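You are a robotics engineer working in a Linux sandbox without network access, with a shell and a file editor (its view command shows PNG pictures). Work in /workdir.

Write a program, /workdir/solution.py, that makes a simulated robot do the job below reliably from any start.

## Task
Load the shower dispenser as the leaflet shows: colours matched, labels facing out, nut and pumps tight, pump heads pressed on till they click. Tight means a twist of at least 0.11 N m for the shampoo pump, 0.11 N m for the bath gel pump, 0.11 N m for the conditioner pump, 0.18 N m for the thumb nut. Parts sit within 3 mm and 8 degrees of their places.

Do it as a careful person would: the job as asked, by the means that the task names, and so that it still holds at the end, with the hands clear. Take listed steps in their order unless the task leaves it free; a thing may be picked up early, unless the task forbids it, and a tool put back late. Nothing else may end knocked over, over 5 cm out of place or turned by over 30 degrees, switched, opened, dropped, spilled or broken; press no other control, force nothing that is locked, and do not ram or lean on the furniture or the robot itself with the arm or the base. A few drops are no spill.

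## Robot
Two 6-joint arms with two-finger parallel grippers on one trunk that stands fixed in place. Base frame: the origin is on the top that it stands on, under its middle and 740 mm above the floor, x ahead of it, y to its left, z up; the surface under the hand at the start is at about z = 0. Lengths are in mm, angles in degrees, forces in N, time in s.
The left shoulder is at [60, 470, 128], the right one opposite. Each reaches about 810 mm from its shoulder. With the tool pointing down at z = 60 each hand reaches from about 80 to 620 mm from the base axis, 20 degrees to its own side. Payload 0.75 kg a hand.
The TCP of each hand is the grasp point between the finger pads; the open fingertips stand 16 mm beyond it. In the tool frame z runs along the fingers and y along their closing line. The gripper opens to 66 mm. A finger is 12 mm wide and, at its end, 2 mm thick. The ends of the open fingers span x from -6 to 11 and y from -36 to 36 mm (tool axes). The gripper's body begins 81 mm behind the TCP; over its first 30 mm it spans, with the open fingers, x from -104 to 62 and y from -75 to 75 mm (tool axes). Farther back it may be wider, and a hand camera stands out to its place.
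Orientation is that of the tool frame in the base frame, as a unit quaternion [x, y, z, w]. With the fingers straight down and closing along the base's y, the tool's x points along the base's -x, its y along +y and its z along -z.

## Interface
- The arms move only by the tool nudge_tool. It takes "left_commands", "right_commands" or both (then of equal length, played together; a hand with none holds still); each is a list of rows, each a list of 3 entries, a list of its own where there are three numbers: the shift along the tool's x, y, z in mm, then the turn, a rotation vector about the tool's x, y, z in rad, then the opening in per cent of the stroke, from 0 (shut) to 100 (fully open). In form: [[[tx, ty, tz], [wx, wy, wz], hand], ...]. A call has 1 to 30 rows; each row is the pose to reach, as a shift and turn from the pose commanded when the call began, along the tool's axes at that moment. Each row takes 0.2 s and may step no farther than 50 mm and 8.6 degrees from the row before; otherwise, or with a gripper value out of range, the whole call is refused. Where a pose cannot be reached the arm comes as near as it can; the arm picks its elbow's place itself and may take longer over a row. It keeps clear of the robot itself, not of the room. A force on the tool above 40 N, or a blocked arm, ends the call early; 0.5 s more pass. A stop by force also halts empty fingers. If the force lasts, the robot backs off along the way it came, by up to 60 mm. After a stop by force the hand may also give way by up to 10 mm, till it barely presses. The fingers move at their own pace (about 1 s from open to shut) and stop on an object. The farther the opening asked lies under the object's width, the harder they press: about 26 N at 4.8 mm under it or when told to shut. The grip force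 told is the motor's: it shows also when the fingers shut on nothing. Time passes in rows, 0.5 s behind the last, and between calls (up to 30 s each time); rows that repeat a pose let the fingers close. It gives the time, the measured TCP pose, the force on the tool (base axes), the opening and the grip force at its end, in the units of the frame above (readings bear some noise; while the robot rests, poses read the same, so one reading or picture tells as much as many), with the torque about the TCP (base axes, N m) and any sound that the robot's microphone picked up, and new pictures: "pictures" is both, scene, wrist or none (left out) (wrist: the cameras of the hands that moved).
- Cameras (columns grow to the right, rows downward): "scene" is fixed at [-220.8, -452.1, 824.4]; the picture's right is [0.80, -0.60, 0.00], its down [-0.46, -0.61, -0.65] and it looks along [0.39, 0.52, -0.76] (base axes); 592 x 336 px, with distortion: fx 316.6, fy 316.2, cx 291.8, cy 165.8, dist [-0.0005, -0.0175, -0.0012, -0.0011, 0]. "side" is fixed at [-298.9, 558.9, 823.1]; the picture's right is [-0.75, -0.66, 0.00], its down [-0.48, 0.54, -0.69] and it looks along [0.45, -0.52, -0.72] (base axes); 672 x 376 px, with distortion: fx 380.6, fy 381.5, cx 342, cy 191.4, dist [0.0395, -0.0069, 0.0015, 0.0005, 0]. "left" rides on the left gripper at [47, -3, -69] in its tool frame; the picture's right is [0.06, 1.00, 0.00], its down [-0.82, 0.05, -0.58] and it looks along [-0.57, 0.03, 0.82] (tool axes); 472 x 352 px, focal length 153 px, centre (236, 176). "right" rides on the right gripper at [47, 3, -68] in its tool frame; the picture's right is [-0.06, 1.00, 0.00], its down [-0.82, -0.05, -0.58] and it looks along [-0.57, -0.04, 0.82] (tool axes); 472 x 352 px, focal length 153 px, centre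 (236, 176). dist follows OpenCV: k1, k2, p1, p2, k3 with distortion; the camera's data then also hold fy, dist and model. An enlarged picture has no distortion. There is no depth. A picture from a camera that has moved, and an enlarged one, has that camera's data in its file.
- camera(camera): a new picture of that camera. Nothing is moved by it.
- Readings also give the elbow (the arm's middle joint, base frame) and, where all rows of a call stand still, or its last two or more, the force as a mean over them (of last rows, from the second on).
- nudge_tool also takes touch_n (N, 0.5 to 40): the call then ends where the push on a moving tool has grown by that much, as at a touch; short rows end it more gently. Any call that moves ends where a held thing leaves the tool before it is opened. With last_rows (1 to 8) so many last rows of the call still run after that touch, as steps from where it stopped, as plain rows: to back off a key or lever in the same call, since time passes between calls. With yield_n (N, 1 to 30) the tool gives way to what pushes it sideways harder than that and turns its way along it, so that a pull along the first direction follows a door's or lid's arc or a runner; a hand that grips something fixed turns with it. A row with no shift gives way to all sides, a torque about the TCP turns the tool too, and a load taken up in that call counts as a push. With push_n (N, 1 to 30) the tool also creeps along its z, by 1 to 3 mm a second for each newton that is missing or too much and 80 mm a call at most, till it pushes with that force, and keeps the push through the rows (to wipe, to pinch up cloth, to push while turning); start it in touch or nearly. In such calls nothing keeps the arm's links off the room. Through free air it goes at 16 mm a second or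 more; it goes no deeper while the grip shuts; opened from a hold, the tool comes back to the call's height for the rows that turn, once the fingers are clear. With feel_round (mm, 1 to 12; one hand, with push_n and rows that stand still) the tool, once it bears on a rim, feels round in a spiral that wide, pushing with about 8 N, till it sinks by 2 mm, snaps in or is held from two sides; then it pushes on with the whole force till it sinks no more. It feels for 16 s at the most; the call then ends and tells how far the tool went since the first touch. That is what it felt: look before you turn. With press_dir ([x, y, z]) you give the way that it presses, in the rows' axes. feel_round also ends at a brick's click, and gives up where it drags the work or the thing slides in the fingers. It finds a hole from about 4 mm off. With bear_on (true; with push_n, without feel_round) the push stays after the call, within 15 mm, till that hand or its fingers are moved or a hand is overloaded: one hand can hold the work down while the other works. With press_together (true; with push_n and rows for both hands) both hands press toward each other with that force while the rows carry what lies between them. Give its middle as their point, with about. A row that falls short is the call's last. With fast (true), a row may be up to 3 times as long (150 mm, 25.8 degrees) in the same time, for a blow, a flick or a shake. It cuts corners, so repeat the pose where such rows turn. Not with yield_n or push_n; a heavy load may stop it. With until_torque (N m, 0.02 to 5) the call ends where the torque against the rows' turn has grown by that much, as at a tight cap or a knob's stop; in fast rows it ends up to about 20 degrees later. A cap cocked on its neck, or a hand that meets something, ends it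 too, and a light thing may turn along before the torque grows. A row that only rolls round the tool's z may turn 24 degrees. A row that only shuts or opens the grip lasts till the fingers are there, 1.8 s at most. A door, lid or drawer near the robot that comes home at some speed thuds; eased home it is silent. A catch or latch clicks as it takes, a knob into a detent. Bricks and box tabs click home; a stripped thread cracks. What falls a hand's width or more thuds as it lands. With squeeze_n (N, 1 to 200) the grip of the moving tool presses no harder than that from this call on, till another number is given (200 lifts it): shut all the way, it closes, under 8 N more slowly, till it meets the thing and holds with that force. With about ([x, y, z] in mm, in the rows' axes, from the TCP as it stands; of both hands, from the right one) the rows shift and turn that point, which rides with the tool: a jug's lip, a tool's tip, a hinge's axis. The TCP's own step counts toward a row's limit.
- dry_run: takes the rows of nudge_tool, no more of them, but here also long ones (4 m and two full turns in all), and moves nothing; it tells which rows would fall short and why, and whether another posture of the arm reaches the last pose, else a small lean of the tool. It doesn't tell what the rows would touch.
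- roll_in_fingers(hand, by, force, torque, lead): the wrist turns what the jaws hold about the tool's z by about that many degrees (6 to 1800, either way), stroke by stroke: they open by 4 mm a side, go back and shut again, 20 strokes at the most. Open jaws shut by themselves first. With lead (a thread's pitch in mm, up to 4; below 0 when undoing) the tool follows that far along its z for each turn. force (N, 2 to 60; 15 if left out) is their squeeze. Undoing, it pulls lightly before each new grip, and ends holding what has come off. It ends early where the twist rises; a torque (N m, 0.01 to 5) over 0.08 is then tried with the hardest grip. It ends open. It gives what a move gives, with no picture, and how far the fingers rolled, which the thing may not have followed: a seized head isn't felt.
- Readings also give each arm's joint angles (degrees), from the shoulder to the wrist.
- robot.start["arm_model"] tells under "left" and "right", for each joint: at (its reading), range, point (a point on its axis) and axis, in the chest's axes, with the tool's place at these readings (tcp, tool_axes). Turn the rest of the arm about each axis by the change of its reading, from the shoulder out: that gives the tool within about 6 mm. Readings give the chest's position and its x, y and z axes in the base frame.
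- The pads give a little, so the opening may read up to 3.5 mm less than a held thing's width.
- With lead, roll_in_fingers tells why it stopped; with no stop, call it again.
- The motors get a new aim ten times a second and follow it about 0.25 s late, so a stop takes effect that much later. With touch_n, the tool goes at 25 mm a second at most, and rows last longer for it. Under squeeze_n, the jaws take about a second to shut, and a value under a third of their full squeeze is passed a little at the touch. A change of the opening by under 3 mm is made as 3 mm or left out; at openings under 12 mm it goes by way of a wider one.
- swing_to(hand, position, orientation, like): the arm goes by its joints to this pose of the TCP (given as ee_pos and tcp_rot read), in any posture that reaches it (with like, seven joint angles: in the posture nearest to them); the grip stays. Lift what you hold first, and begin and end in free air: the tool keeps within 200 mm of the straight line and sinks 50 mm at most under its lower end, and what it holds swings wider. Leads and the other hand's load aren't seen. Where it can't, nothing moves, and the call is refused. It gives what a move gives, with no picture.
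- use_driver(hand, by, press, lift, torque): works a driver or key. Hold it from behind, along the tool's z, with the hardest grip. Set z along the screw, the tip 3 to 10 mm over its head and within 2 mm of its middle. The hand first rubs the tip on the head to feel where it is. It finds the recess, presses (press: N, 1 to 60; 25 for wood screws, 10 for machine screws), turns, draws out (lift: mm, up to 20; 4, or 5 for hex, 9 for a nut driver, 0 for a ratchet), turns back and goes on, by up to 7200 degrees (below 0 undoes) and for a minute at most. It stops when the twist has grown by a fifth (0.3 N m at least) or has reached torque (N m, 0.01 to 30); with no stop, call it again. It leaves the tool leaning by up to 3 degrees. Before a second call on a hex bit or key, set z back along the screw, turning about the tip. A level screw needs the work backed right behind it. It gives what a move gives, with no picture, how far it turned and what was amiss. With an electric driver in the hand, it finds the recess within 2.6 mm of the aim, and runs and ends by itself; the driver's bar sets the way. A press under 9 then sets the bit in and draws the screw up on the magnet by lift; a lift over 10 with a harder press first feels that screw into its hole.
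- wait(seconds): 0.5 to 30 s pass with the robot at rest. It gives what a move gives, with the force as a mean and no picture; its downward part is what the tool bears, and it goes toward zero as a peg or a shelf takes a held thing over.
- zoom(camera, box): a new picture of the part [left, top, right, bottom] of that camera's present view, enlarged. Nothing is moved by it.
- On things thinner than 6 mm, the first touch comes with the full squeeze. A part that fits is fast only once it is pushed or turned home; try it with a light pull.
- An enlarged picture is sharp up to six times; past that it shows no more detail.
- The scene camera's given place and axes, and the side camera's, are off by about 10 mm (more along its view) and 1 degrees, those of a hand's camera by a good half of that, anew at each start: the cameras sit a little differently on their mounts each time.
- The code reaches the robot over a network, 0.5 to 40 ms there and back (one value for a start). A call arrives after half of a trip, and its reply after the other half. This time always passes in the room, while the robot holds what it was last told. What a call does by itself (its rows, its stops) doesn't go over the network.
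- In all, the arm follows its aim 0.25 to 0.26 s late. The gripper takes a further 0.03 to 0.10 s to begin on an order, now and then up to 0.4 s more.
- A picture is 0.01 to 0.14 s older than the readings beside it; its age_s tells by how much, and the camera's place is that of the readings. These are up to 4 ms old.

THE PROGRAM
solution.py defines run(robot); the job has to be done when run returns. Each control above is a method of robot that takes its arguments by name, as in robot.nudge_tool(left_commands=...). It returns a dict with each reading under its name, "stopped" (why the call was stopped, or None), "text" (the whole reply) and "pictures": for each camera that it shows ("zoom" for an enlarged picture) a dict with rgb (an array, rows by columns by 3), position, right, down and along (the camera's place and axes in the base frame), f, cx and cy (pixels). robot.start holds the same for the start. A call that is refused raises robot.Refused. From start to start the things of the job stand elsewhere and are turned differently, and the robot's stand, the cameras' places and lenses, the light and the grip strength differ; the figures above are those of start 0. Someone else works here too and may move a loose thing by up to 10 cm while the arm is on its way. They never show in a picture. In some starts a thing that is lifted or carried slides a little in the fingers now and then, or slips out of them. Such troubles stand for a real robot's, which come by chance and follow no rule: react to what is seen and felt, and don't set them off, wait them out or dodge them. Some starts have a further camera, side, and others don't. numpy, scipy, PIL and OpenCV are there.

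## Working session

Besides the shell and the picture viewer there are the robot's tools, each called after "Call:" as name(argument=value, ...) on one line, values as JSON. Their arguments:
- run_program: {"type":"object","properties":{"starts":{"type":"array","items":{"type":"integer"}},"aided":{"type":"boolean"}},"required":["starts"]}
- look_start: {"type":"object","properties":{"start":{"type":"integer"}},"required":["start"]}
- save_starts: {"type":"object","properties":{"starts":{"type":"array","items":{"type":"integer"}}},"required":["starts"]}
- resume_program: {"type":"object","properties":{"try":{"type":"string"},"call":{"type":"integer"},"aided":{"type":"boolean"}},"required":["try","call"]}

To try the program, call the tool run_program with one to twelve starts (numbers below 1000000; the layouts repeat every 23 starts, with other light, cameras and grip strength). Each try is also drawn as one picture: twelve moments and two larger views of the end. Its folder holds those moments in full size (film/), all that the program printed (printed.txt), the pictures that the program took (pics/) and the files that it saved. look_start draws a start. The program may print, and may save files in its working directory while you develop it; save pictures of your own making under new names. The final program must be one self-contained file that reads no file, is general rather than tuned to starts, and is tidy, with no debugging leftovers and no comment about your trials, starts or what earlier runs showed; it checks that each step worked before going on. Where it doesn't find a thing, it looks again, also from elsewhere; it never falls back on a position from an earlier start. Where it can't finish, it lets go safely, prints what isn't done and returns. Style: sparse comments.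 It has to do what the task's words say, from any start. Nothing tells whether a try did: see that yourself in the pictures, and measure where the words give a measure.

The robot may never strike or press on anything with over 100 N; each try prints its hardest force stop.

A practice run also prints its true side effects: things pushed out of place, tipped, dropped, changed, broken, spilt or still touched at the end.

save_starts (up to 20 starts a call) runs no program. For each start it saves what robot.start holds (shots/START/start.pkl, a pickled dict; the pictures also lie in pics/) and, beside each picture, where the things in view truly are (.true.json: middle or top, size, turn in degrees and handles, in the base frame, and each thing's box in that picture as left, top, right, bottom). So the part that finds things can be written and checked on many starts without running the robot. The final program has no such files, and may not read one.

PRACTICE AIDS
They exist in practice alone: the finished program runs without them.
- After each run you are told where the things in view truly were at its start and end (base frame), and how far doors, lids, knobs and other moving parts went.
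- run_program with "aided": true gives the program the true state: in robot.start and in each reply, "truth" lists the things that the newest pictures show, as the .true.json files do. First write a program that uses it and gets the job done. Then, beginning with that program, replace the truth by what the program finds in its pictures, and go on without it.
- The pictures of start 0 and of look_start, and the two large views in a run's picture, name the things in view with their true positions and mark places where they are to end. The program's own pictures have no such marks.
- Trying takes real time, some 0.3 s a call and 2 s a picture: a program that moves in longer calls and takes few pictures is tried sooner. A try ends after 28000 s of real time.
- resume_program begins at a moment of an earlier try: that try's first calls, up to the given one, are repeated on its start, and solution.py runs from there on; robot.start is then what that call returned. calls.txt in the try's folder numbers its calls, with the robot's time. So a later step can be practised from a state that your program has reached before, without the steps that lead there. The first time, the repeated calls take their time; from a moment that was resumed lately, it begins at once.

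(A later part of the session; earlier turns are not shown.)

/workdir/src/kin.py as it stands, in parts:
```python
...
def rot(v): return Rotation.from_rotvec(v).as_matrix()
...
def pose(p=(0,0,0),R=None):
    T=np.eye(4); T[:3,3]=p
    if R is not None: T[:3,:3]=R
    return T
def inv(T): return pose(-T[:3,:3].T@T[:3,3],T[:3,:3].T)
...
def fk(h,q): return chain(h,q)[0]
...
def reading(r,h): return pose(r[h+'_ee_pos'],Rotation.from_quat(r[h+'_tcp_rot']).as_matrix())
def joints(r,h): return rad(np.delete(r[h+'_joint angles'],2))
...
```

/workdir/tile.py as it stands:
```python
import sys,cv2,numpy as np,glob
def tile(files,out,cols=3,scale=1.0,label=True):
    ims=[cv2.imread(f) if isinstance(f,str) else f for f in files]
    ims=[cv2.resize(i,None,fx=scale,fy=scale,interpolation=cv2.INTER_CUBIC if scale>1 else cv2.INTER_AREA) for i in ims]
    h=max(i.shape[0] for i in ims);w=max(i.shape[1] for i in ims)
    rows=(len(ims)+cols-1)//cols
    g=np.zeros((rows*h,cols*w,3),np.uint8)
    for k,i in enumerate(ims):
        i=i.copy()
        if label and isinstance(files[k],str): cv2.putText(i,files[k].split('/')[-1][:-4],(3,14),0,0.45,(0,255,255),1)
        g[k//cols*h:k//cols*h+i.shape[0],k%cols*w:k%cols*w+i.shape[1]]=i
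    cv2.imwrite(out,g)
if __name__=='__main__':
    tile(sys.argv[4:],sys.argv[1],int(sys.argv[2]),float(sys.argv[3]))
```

```bash
cd /workdir; df -h . | tail -1; ls runs/008_start0/pics | grep png | head -20; python3 tile.py tmp/a.png 4 1 $(ls runs/008_start0/pics/*.png | sed -n 7,22p);  python3 tile.py tmp/b.png 4 1 $(ls runs/008_start0/pics/*.png | sed -n 51,60p) runs/008_start0/pics/00[34]_zoom.png
```

```text
/dev/vda        252G  1.7G   80G   3% /
000_left.png
000_right.png
000_scene.png
000_side.png
003_zoom.png
004_zoom.png
007_left.png
008_zoom.png
010_left.png
011_zoom.png
014_left.png
015_zoom.png
017_left.png
018_zoom.png
020_left.png
021_zoom.png
024_left.png
025_zoom.png
027_left.png
028_zoom.png
```

View /workdir/tmp/a.png

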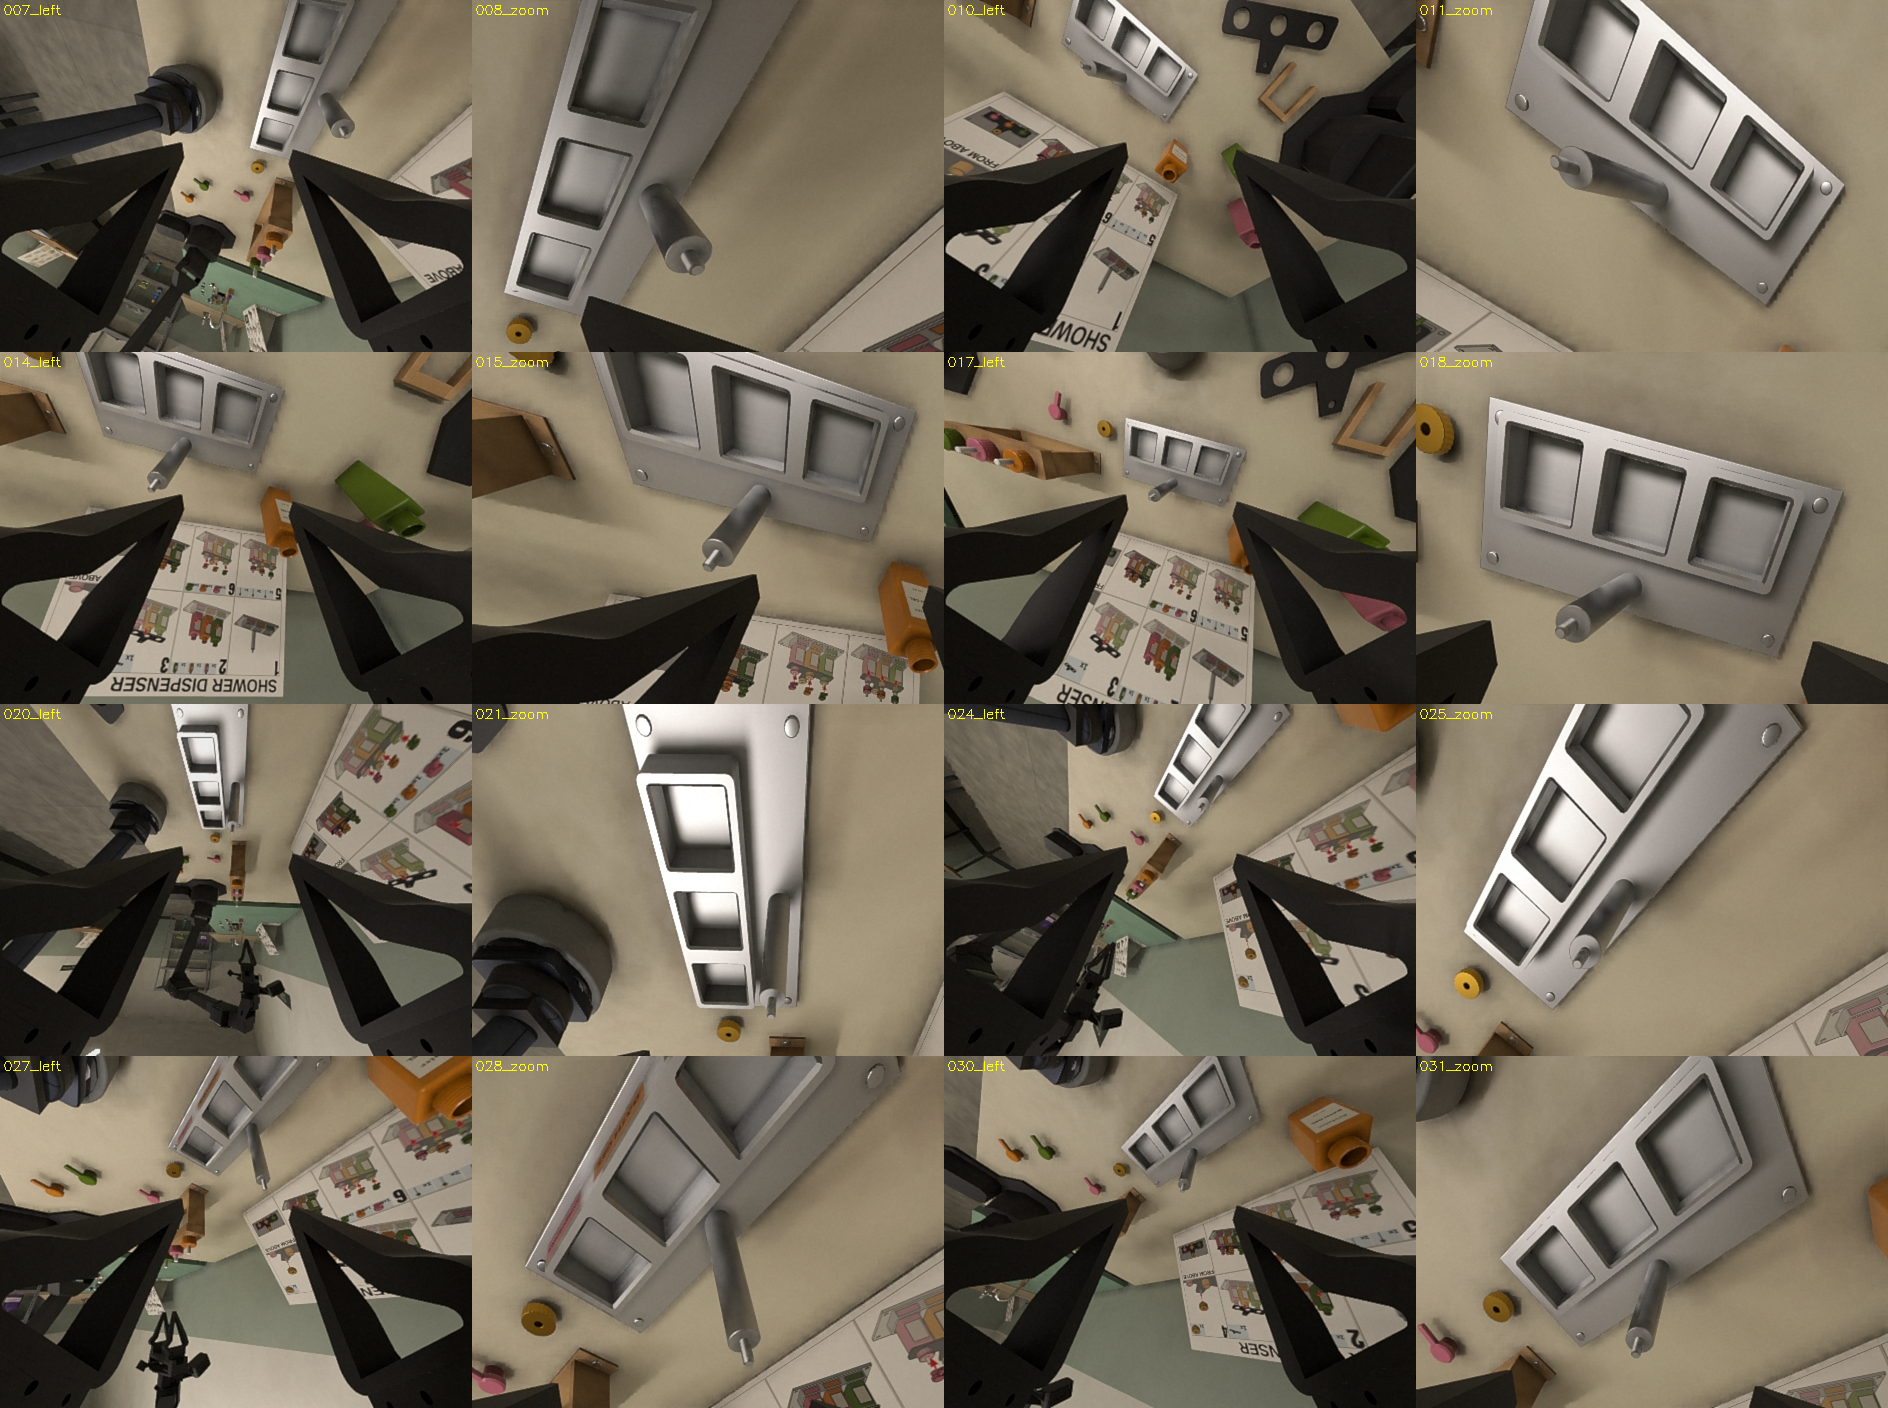

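View /workdir/tmp/b.png

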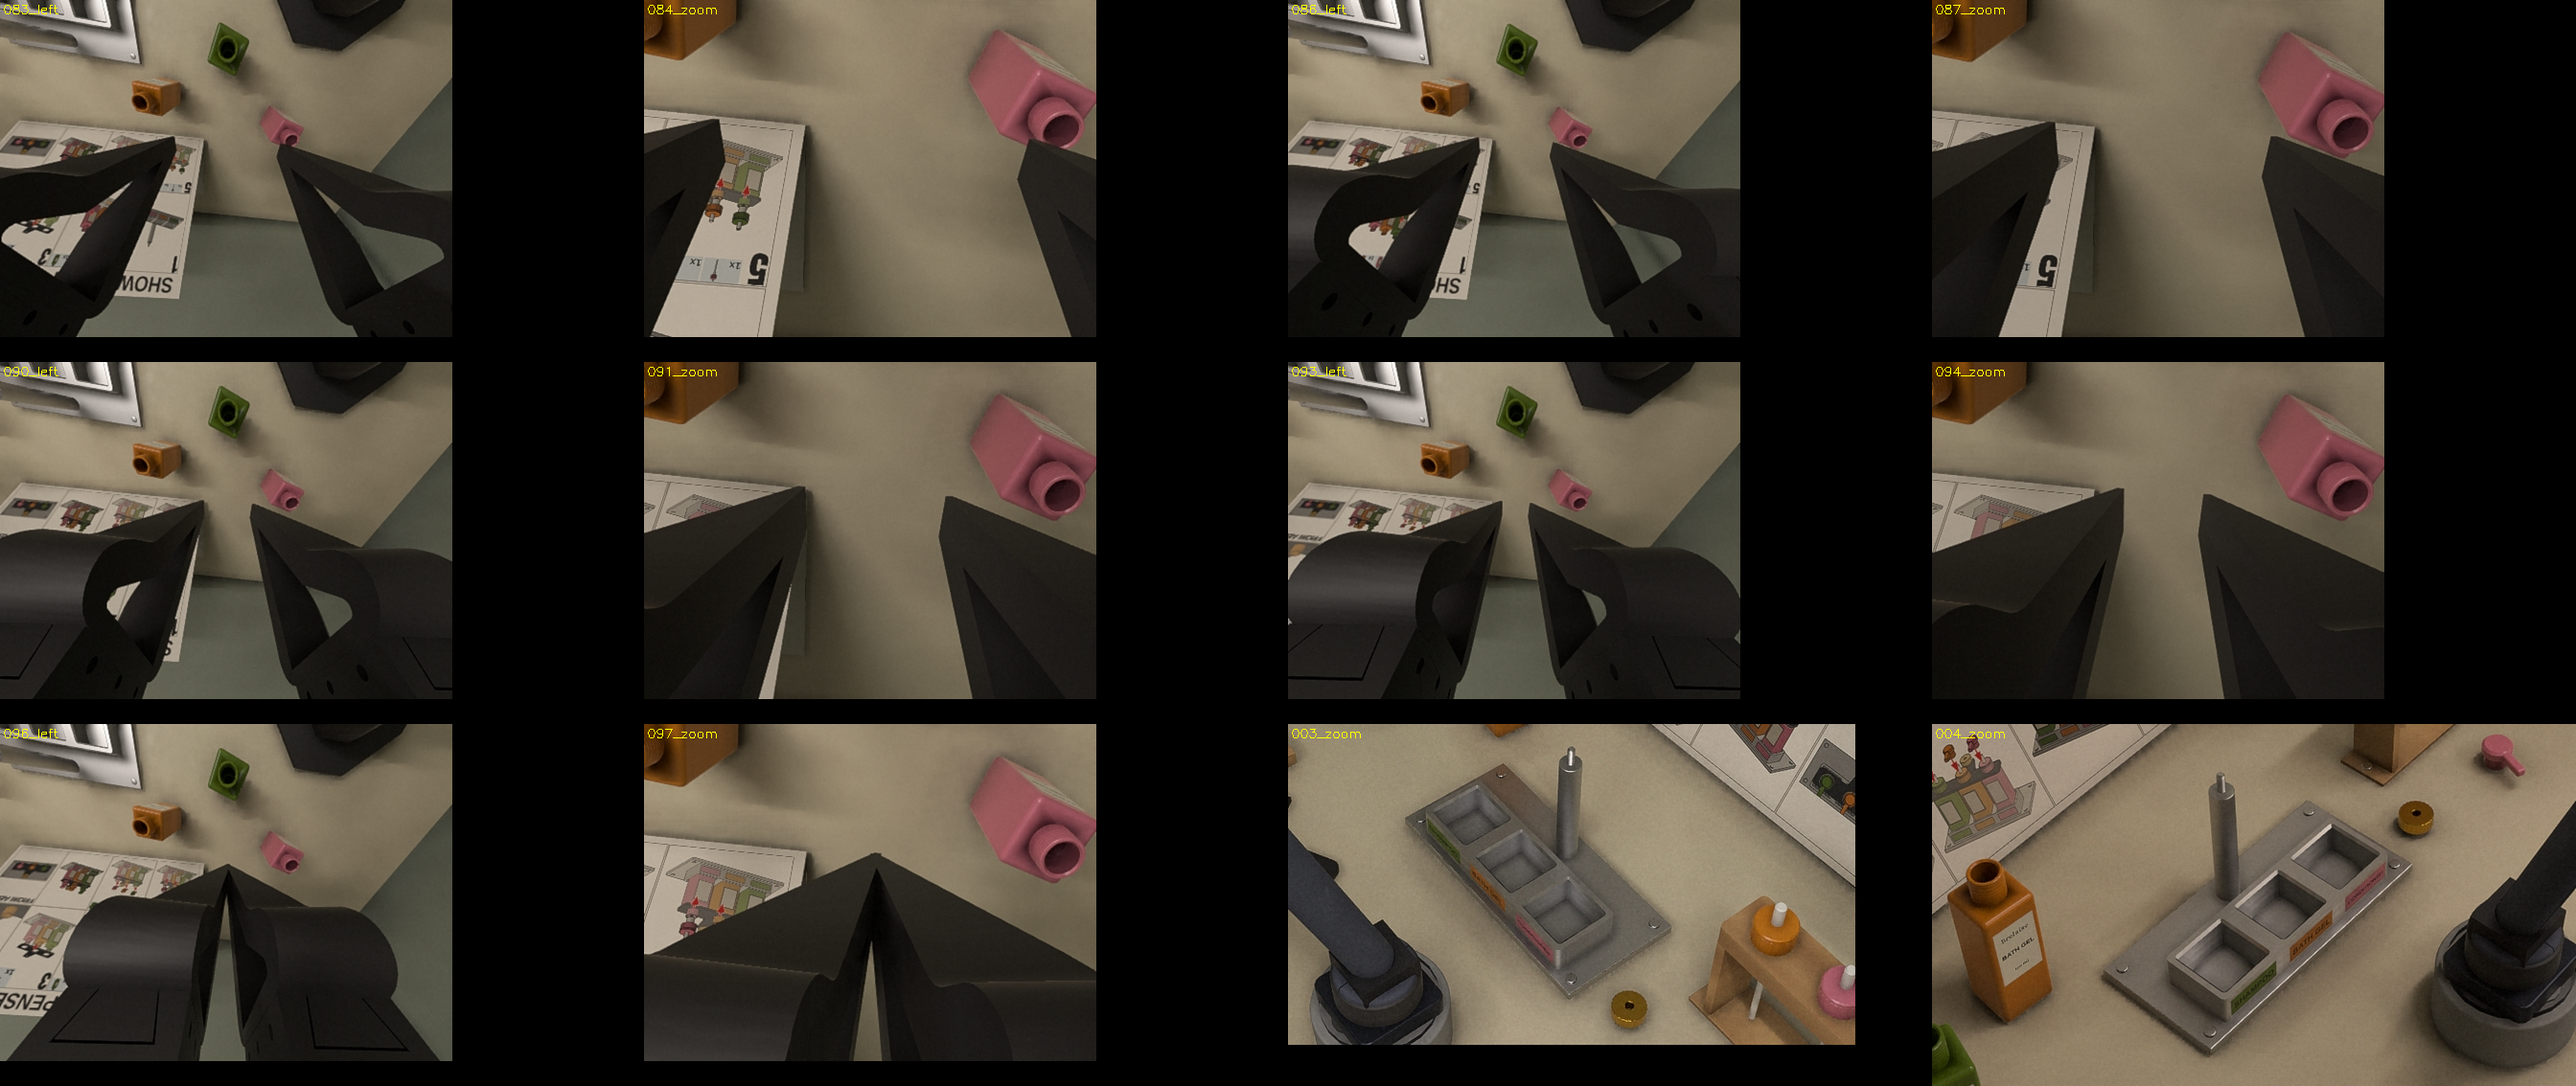

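```bash
cd /workdir; python3 - <<'E'
import cv2,numpy as np
from tile import tile
fs=['runs/008_start0/pics/018_zoom.png','runs/008_start0/pics/021_zoom.png','runs/008_start0/pics/028_zoom.png','runs/008_start0/pics/004_zoom.png']
ims=[cv2.imread(f) for f in fs]; ims[3]=ims[3][20:372,100:572]
tile(ims,'tmp/a.png',2,2.0)
E
cat runs/008_start0/pics/018_zoom.json; python3 - <<'E'
import pickle,numpy as np,sys
sys.path.insert(0,'/workdir/src')
from kin import *
for s in (0,1,9):
    L=pickle.load(open(f'/workdir/runs/008_start{s}/log.pkl','rb'))
    last=None;n=0
    for name,k,r,note in L:
        if 'left_ee_pos' in r: last=r
        if name=='camera':
            h=k['camera'];p=r['pictures'][h]
            C=pose(p['position'],np.c_[p['right'],p['down'],p['along']])
            X=inv(reading(last,h))@C
            n+=1
            if n%9==0: print(s,h,X[:3,3].round(2),X[:3,:3].T.round(4).tolist(), (fk(h,joints(last,h))[:3,3]-last[h+'_ee_pos']).round(2))
E
```

```text
{"position": [141.1, 117.9, 306.6], "right": [-0.1528, 0.968, -0.199], "down": [0.8551, 0.2305, 0.4645], "along": [0.4955, -0.0992, -0.863], "f": 445.9, "cx": 231.8, "cy": 366.7, "age_s": 0.051}0 left [ 46.67  -2.17 -68.44] [[0.061, 0.9981, -0.0003], [-0.8165, 0.0498, -0.5751], [-0.574, 0.0353, 0.8181]] [-0.22 -0.18  0.25]
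0 left [ 46.34  -3.3  -68.2 ] [[0.0604, 0.9982, 0.0008], [-0.8155, 0.0498, -0.5766], [-0.5755, 0.0342, 0.8171]] [ 0.4   0.08 -0.55]
0 left [ 46.57  -2.96 -68.18] [[0.0597, 0.9983, -0.0012], [-0.816, 0.0481, -0.5761], [-0.575, 0.0354, 0.8173]] [-0.31  0.18 -0.11]
0 right [ 46.63   3.46 -68.6 ] [[-0.0582, 0.9983, 0.0014], [-0.8163, -0.0467, -0.5757], [-0.5747, -0.0347, 0.8176]] [-0.16  0.06 -0.55]
0 right [ 47.61   3.52 -68.68] [[-0.0588, 0.9983, 0.0004], [-0.8172, -0.0478, -0.5744], [-0.5734, -0.0341, 0.8187]] [ 0.05 -0.07 -0.66]
0 right [ 46.3    3.22 -68.82] [[-0.0584, 0.9982, 0.0002], [-0.8164, -0.0477, -0.5755], [-0.5745, -0.0338, 0.8179]] [0.13 0.1  0.14]
1 left [ 46.79  -2.02 -68.29] [[0.059, 0.9982, -0.0009], [-0.8159, 0.0477, -0.5761], [-0.5751, 0.0347, 0.8174]] [-0.18 -0.42 -0.32]
1 left [ 46.19  -3.35 -68.34] [[0.0607, 0.9982, 0.0], [-0.8168, 0.0497, -0.5749], [-0.5738, 0.035, 0.8182]] [ 0.41 -0.2  -0.09]
1 left [ 46.12  -2.8  -68.48] [[0.0606, 0.9981, -0.0012], [-0.8166, 0.0487, -0.5753], [-0.5741, 0.0357, 0.818]] [-0.11 -0.09  0.11]
1 right [ 46.03   2.85 -68.36] [[-0.0591, 0.9983, -0.0009], [-0.8166, -0.049, -0.5751], [-0.5742, -0.0332, 0.818]] [0.08 0.02 0.11]
1 right [ 48.1    3.11 -68.83] [[-0.0595, 0.9982, -0.0002], [-0.8167, -0.0488, -0.5751], [-0.5741, -0.0341, 0.8181]] [-0.3   0.8  -0.28]
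1 right [ 46.66   3.39 -68.99] [[-0.0608, 0.9981, -0.0005], [-0.8158, -0.05, -0.5762], [-0.5751, -0.0347, 0.8173]] [-0.17 -0.01  0.23]
9 left [ 46.55  -2.39 -68.67] [[0.06, 0.9982, -0.0007], [-0.817, 0.0488, -0.5747], [-0.5736, 0.0351, 0.8184]] [ 0.37  0.56 -0.15]
9 left [ 46.19  -3.75 -68.26] [[0.0599, 0.9982, -0.0012], [-0.8158, 0.0482, -0.5762], [-0.5752, 0.0355, 0.8173]] [ 0.45 -0.07  0.24]
9 left [ 46.05  -3.17 -68.4 ] [[0.0606, 0.9982, -0.0014], [-0.817, 0.0489, -0.5746], [-0.5734, 0.0359, 0.8184]] [ 0.13 -0.14  0.21]
9 right [ 47.1    2.19 -68.63] [[-0.0598, 0.9982, 0.0017], [-0.816, -0.048, -0.5762], [-0.575, -0.0358, 0.8174]] [-0.05 -0.04 -0.89]
9 right [ 46.51   3.29 -68.77] [[-0.0585, 0.9983, -0.0005], [-0.8179, -0.0482, -0.5734], [-0.5724, -0.0332, 0.8193]] [ 0.19 -0.13 -0.28]
9 right [ 46.34   3.   -68.97] [[-0.0592, 0.9983, 0.0008], [-0.8172, -0.048, -0.5745], [-0.5734, -0.0346, 0.8186]] [ 0.09 -0.31  0.14]
```

View /workdir/tmp/a.png

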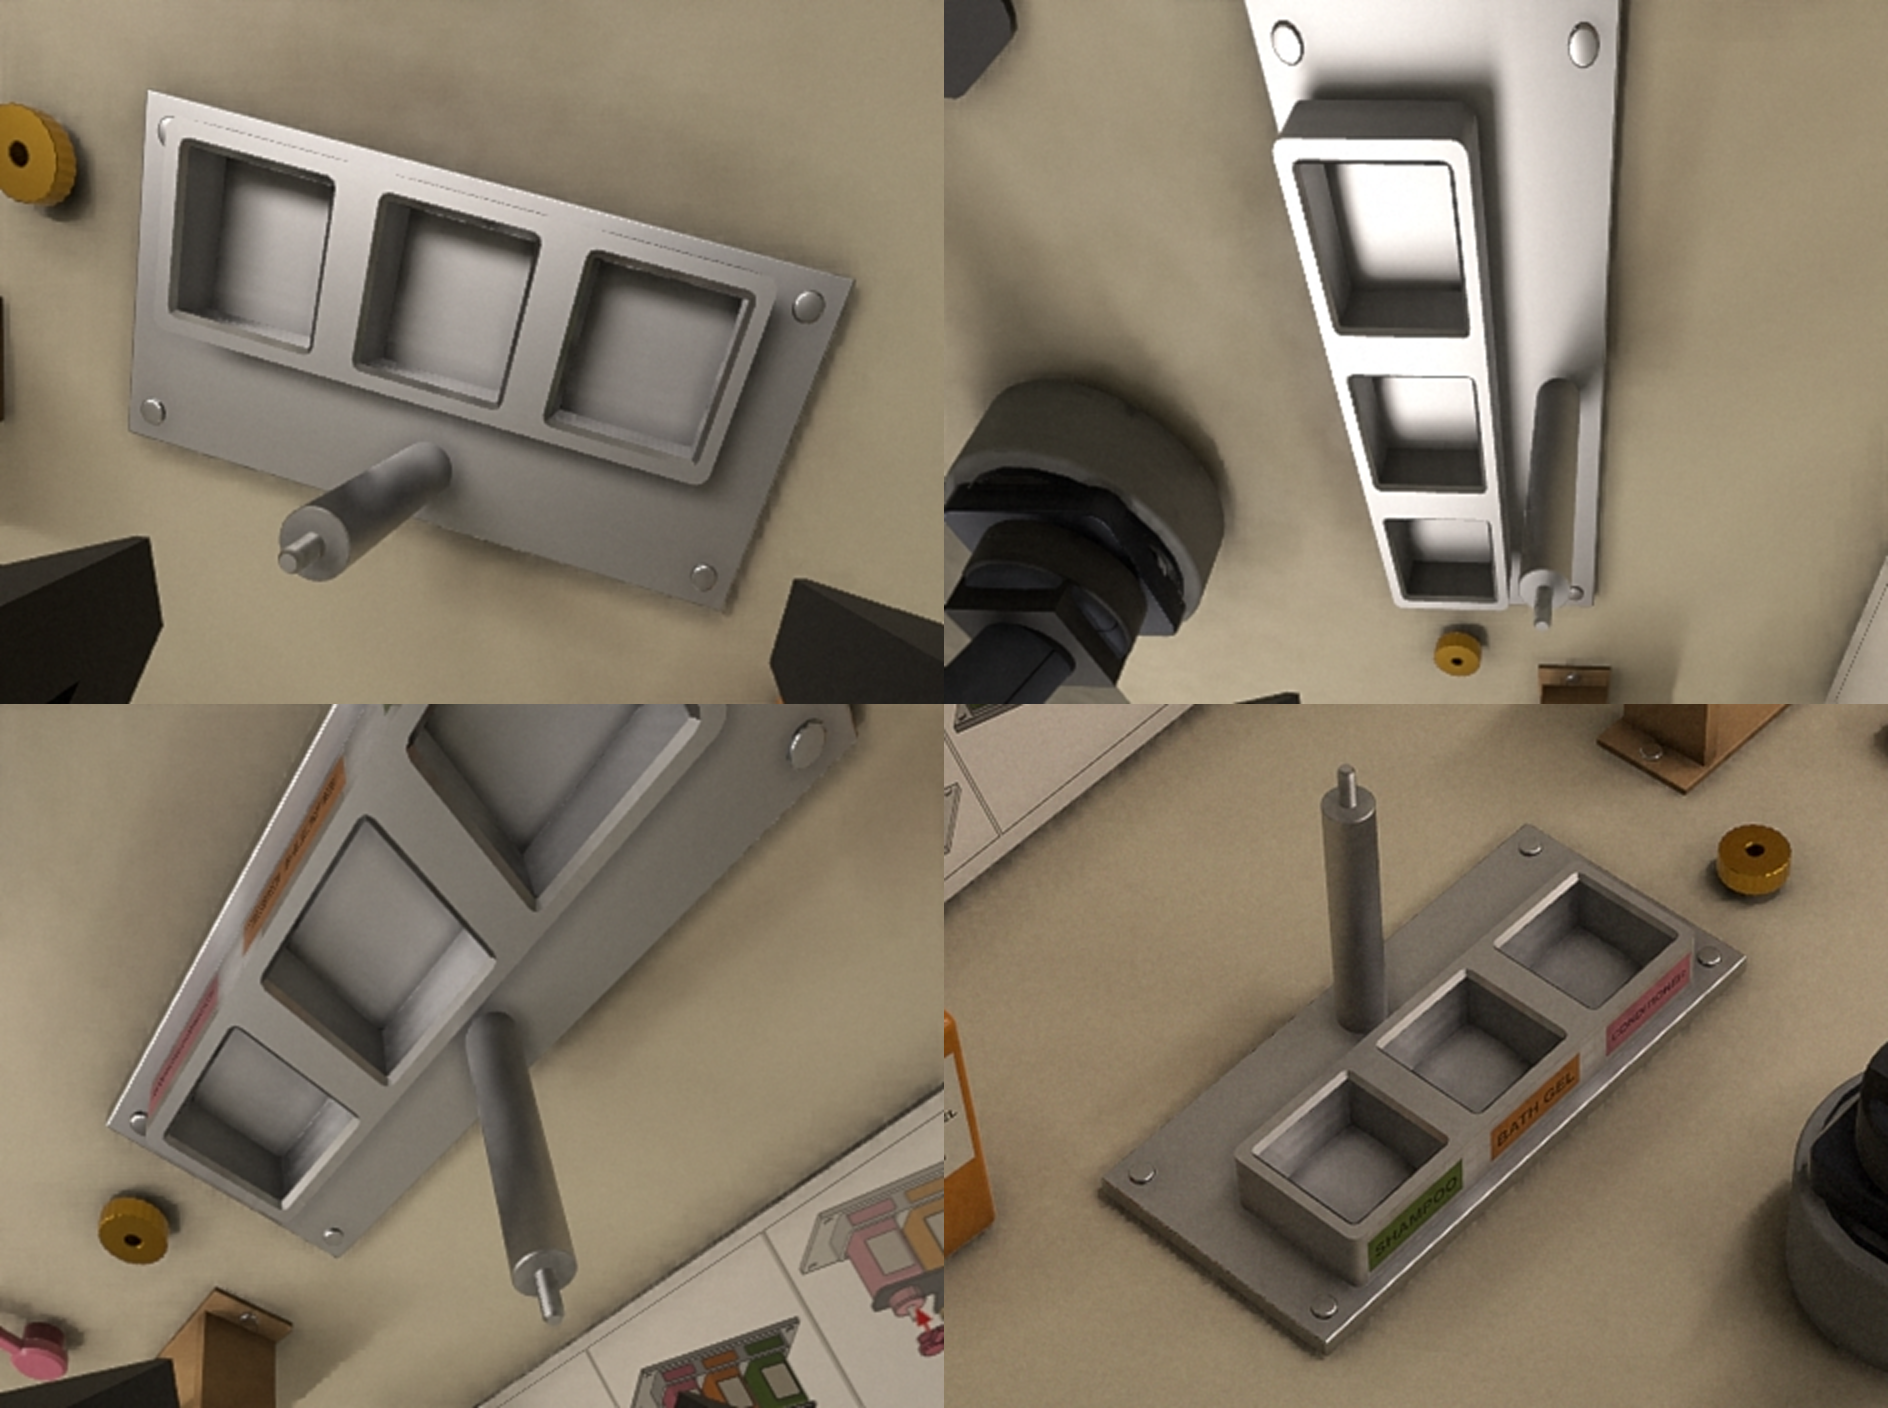

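```bash
cd /workdir; cat > tmp/ba.py <<'E'
import json,numpy as np,sys
sys.path.insert(0,'src')
from kin import *
from scipy.optimize import least_squares
def cam(f): return {k:np.array(v) for k,v in json.load(open(f)).items()}
names=dict(pl=110,pf=-36,pb=68,pt=5,sf=-26,sb=58,sz=7,pit=60,ph=24,H=28,px=50,pz=112,stz=128)
def P(n,d):
    a=n.split()
    if a[0]=='plate': return [d['pf'] if a[1][0]=='F' else d['pb'],d['pl']*(1 if a[1][1]=='L' else -1),d['pt']]
    if a[0]=='screw': return [d['sf'] if a[1][0]=='F' else d['sb'],100*(1 if a[1][1]=='L' else -1),d['sz']]
    if a[0] in 'gmp': return [d['ph']*(-1 if a[1][0]=='F' else 1),d['pit']*{'g':1,'m':0,'p':-1}[a[0]]+d['ph']*(1 if a[1][1]=='L' else -1),d['H']]
    return [d['px'],0,{'post':d['pz'],'stud':d['stz'],'foot':d['pt']}[a[0]]]
A={'plate FR':(149,91),'plate FL':(855,280),'plate BL':(724,609),'plate BR':(129,429),'screw FL':(808,306),'screw BL':(704,577),'screw BR':(153,411),'p FR':(181,138),'p FL':(337,176),'p BL':(312,354),'p BR':(166,313),'m FR':(383,191),'m FL':(544,233),'m BL':(501,409),'m BR':(351,366),'g FR':(589,249),'g FL':(757,291),'g BL':(699,465),'g BR':(543,423),'post':(314,543),'stud':(288,562)}
D={'plate BL':(1101,1187),'plate BR':(1527,823),'plate FR':(1746,958),'plate FL':(1324,1344),'screw BL':(1142,1172),'screw BR':(1530,847),'screw FR':(1709,956),'screw FL':(1324,1306),'g BL':(1250,1152),'g BR':(1350,1069),'g FR':(1449,1139),'g FL':(1352,1224),'m BL':(1376,1046),'m BR':(1466,968),'m FR':(1567,1035),'m FL':(1477,1114),'p BL':(1492,944),'p BR':(1579,871),'p FR':(1680,935),'p FL':(1597,1009),'post':(1349,804),'stud':(1347,769),'foot':(1362,1015)}
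B={'screw FL':(1288,44),'screw BL':(1583,44),'screw BR':(1575,593),'g FL':(1293,160),'g BL':(1465,163),'g BR':(1471,337),'g FR':(1335,334),'m FL':(1348,376),'m BL':(1479,377),'m BR':(1484,492),'m FR':(1378,491),'p FL':(1384,519),'p BL':(1490,519),'p BR':(1494,600),'p FR':(1405,600),'stud':(1542,626),'post':(1545,586)}
V=[(cam('runs/008_start0/pics/018_zoom.json'),A,(0,0)),(cam('runs/008_start0/pics/021_zoom.json'),B,(944,0)),(cam('runs/008_start0/pics/004_zoom.json'),D,(944-200,704-40))]
def res(x):
    d=dict(zip(names,x)); r=[(d['pt']-5)*100]
    for i,(c,pk,o) in enumerate(V):
        y=x[len(names)+6*i:][:6]
        for n,uv in pk.items():
            p=rot(y[3:])@P(n,d)+y[:3]-c['position']
            r+=[c['cx']+c['f']*(p@c['right'])/(p@c['along'])-(uv[0]-o[0]+.5)/2,c['cy']+c['f']*(p@c['down'])/(p@c['along'])-(uv[1]-o[1]+.5)/2]
    return np.array(r)
s=least_squares(res,np.r_[list(names.values()),[160,50,0,0,0,0]*3],loss='soft_l1')
print(dict(zip(names,s.x.round(1).tolist())),res(s.x).std())
for y in s.x[len(names):].reshape(-1,6): print(y[:3].round(1),deg(y[3:]).round(2))
E
python3 tmp/ba.py
```

```text
{'pl': 110.0, 'pf': -33.2, 'pb': 69.3, 'pt': 5.0, 'sf': -24.0, 'sb': 59.9, 'sz': 7.3, 'pit': 60.0, 'ph': 23.2, 'H': 32.7, 'px': 52.0, 'pz': 111.4, 'stz': 128.3} 0.9052964123010024
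[164.6  59.4  -2.1] [ 1.37 -2.01 -4.34]
[166.9  58.9  -6.4] [ 0.44 -2.37 -3.96]
[164.   51.8  -6.8] [-0.53 -0.04  0.3 ]
```

```bash
cd /workdir; cat > tmp/col.py <<'E'
import json,pickle,numpy as np,cv2,sys
sys.path.insert(0,'src')
from kin import *
def proj(p,X):
    d=np.asarray(X,float)-p['position']; z=d@p['along']; return np.stack([p['cx']+p['f']*(d@p['right'])/z,p['cy']+p['f']*(d@p['down'])/z],-1)
pts=[]
for s in range(26):
    d=pickle.load(open(f'shots/{s}/start.pkl','rb'))
    line=f'{s:2d} '
    for c,p in d['pictures'].items():
        im=p['rgb'].astype(np.float32)+4; a=np.log(im[...,0]/im[...,1]); b=np.log(im[...,1]/im[...,2]); L=np.log(im.mean(2))
        g=np.array([[x,y,0] for x in range(0,330,10) for y in range(-500,500,10)]); uv=proj(p,g).astype(int); H,W=a.shape
        ok=(uv[:,0]>=0)&(uv[:,0]<W)&(uv[:,1]>=0)&(uv[:,1]<H); uv=uv[ok]; 
        l=L[uv[:,1],uv[:,0]]; uv=uv[l>np.percentile(l,50)]
        t=[np.median(x[uv[:,1],uv[:,0]]) for x in(a,b,L)]
        line+=f' {c} {t[0]:.2f} {t[1]:.2f} {np.exp(t[2]):.0f} |'
        if c in('scene','side'):
            for th in json.load(open(f'shots/{s}/pics/000_{c}.true.json'))['things']:
                if 'box' in th and th['name']!='leaflet':
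                    l,tp,r,bt=th['box']; pts.append((th['name'],np.c_[a[tp:bt,l:r].ravel()-t[0],b[tp:bt,l:r].ravel()-t[1],L[tp:bt,l:r].ravel()-t[2]]))
    print(line)
img=np.zeros((900,900,3),np.uint8)
for n,x in pts:
    col=(0,255,0) if 'shampoo' in n else (0,128,255) if 'gel' in n else (255,0,255) if 'condi' in n else (0,255,255) if 'nut' in n else (200,200,200)
    for u,v,_ in x[::1 if 'nut' in n else 3]: 
        if -1<u<1.25 and -0.75<v<2.25: img[int(675-v*300),int(400+u*400)]=col
for u in np.arange(-1,1.3,.25): cv2.line(img,(int(400+u*400),0),(int(400+u*400),900),(60,60,60)); cv2.putText(img,str(u),(int(400+u*400),890),0,.4,(255,255,255))
for v in np.arange(-.5,2.3,.25): cv2.line(img,(0,int(675-v*300)),(900,int(675-v*300)),(60,60,60)); cv2.putText(img,str(v),(0,int(675-v*300)),0,.4,(255,255,255))
cv2.imwrite('tmp/a.png',img)
E
python3 tmp/col.py
```

```text
 0  scene 0.09 0.19 140 | right 0.10 0.20 144 | left 0.09 0.20 140 | side 0.13 0.22 125 |
 1  scene 0.05 0.19 123 | right 0.05 0.19 133 | left 0.02 0.18 112 | side 0.03 0.17 123 |
 2  scene 0.11 0.22 122 | right 0.05 0.14 111 | left 0.08 0.20 137 | side 0.02 0.15 126 |
 3  scene 0.08 0.16 140 | right 0.06 0.15 134 | left 0.09 0.15 179 | side 0.09 0.20 138 |
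 4  scene 0.06 0.17 126 | right 0.07 0.20 135 | left 0.04 0.18 144 | side 0.07 0.22 120 |
 5  scene 0.07 0.20 153 | right 0.10 0.16 182 | left 0.08 0.15 177 | side 0.06 0.14 161 |
 6  scene 0.06 0.20 134 | right -0.02 0.14 147 | left 0.08 0.19 136 | side 0.07 0.21 139 |
 7  scene 0.07 0.22 162 | right 0.11 0.24 157 | left 0.08 0.20 176 | side 0.05 0.20 157 |
 8  scene 0.07 0.17 116 | right 0.11 0.20 132 | left 0.06 0.17 119 | side 0.11 0.19 122 |
 9  scene 0.17 0.28 133 | right 0.12 0.25 147 | left 0.12 0.24 137 | side 0.12 0.24 141 |
10  scene 0.07 0.19 167 | right 0.04 0.16 183 | left 0.06 0.19 182 | side 0.06 0.15 159 |
11  scene 0.08 0.20 118 | right 0.11 0.22 107 | left 0.11 0.19 151 | side 0.08 0.20 106 |
12  scene 0.06 0.16 114 | right 0.11 0.19 127 | left 0.04 0.14 138 | side 0.07 0.16 124 |
13  scene 0.07 0.22 131 | right 0.09 0.22 165 | left 0.07 0.20 126 | side 0.05 0.20 127 |
14  scene 0.08 0.22 112 | right 0.08 0.22 111 | left 0.09 0.23 129 | side 0.09 0.25 106 |
15  scene 0.08 0.21 133 | right 0.04 0.15 152 | left 0.09 0.20 141 | side 0.06 0.19 157 |
16  scene 0.10 0.23 142 | right 0.05 0.21 140 | left 0.04 0.19 131 | side 0.09 0.26 111 |
17  scene 0.10 0.18 124 | right 0.10 0.19 124 | left 0.07 0.16 131 | side 0.13 0.21 120 |
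18  scene 0.15 0.25 113 | right 0.14 0.24 136 | left 0.10 0.22 133 | side 0.13 0.23 108 |
19  scene 0.06 0.18 127 | right 0.08 0.20 165 | left 0.06 0.20 118 | side 0.08 0.18 144 |
20  scene 0.03 0.14 105 | right 0.10 0.20 123 | left 0.04 0.15 124 | side 0.05 0.17 117 |
21  scene 0.04 0.15 159 | right -0.01 0.10 182 | left -0.01 0.10 169 | side 0.03 0.12 161 |
22  scene 0.06 0.21 134 | right -0.04 0.14 128 | left 0.09 0.23 134 | side 0.06 0.21 137 |
23  scene 0.09 0.25 132 | right 0.07 0.21 129 | left 0.09 0.23 145 | side 0.08 0.23 135 |
24  scene 0.07 0.23 126 | right 0.03 0.19 131 | left 0.08 0.21 128 | side 0.08 0.22 120 |
25  scene 0.09 0.21 132 | right 0.06 0.18 125 | left 0.06 0.16 128 | side 0.13 0.23 128 |
```

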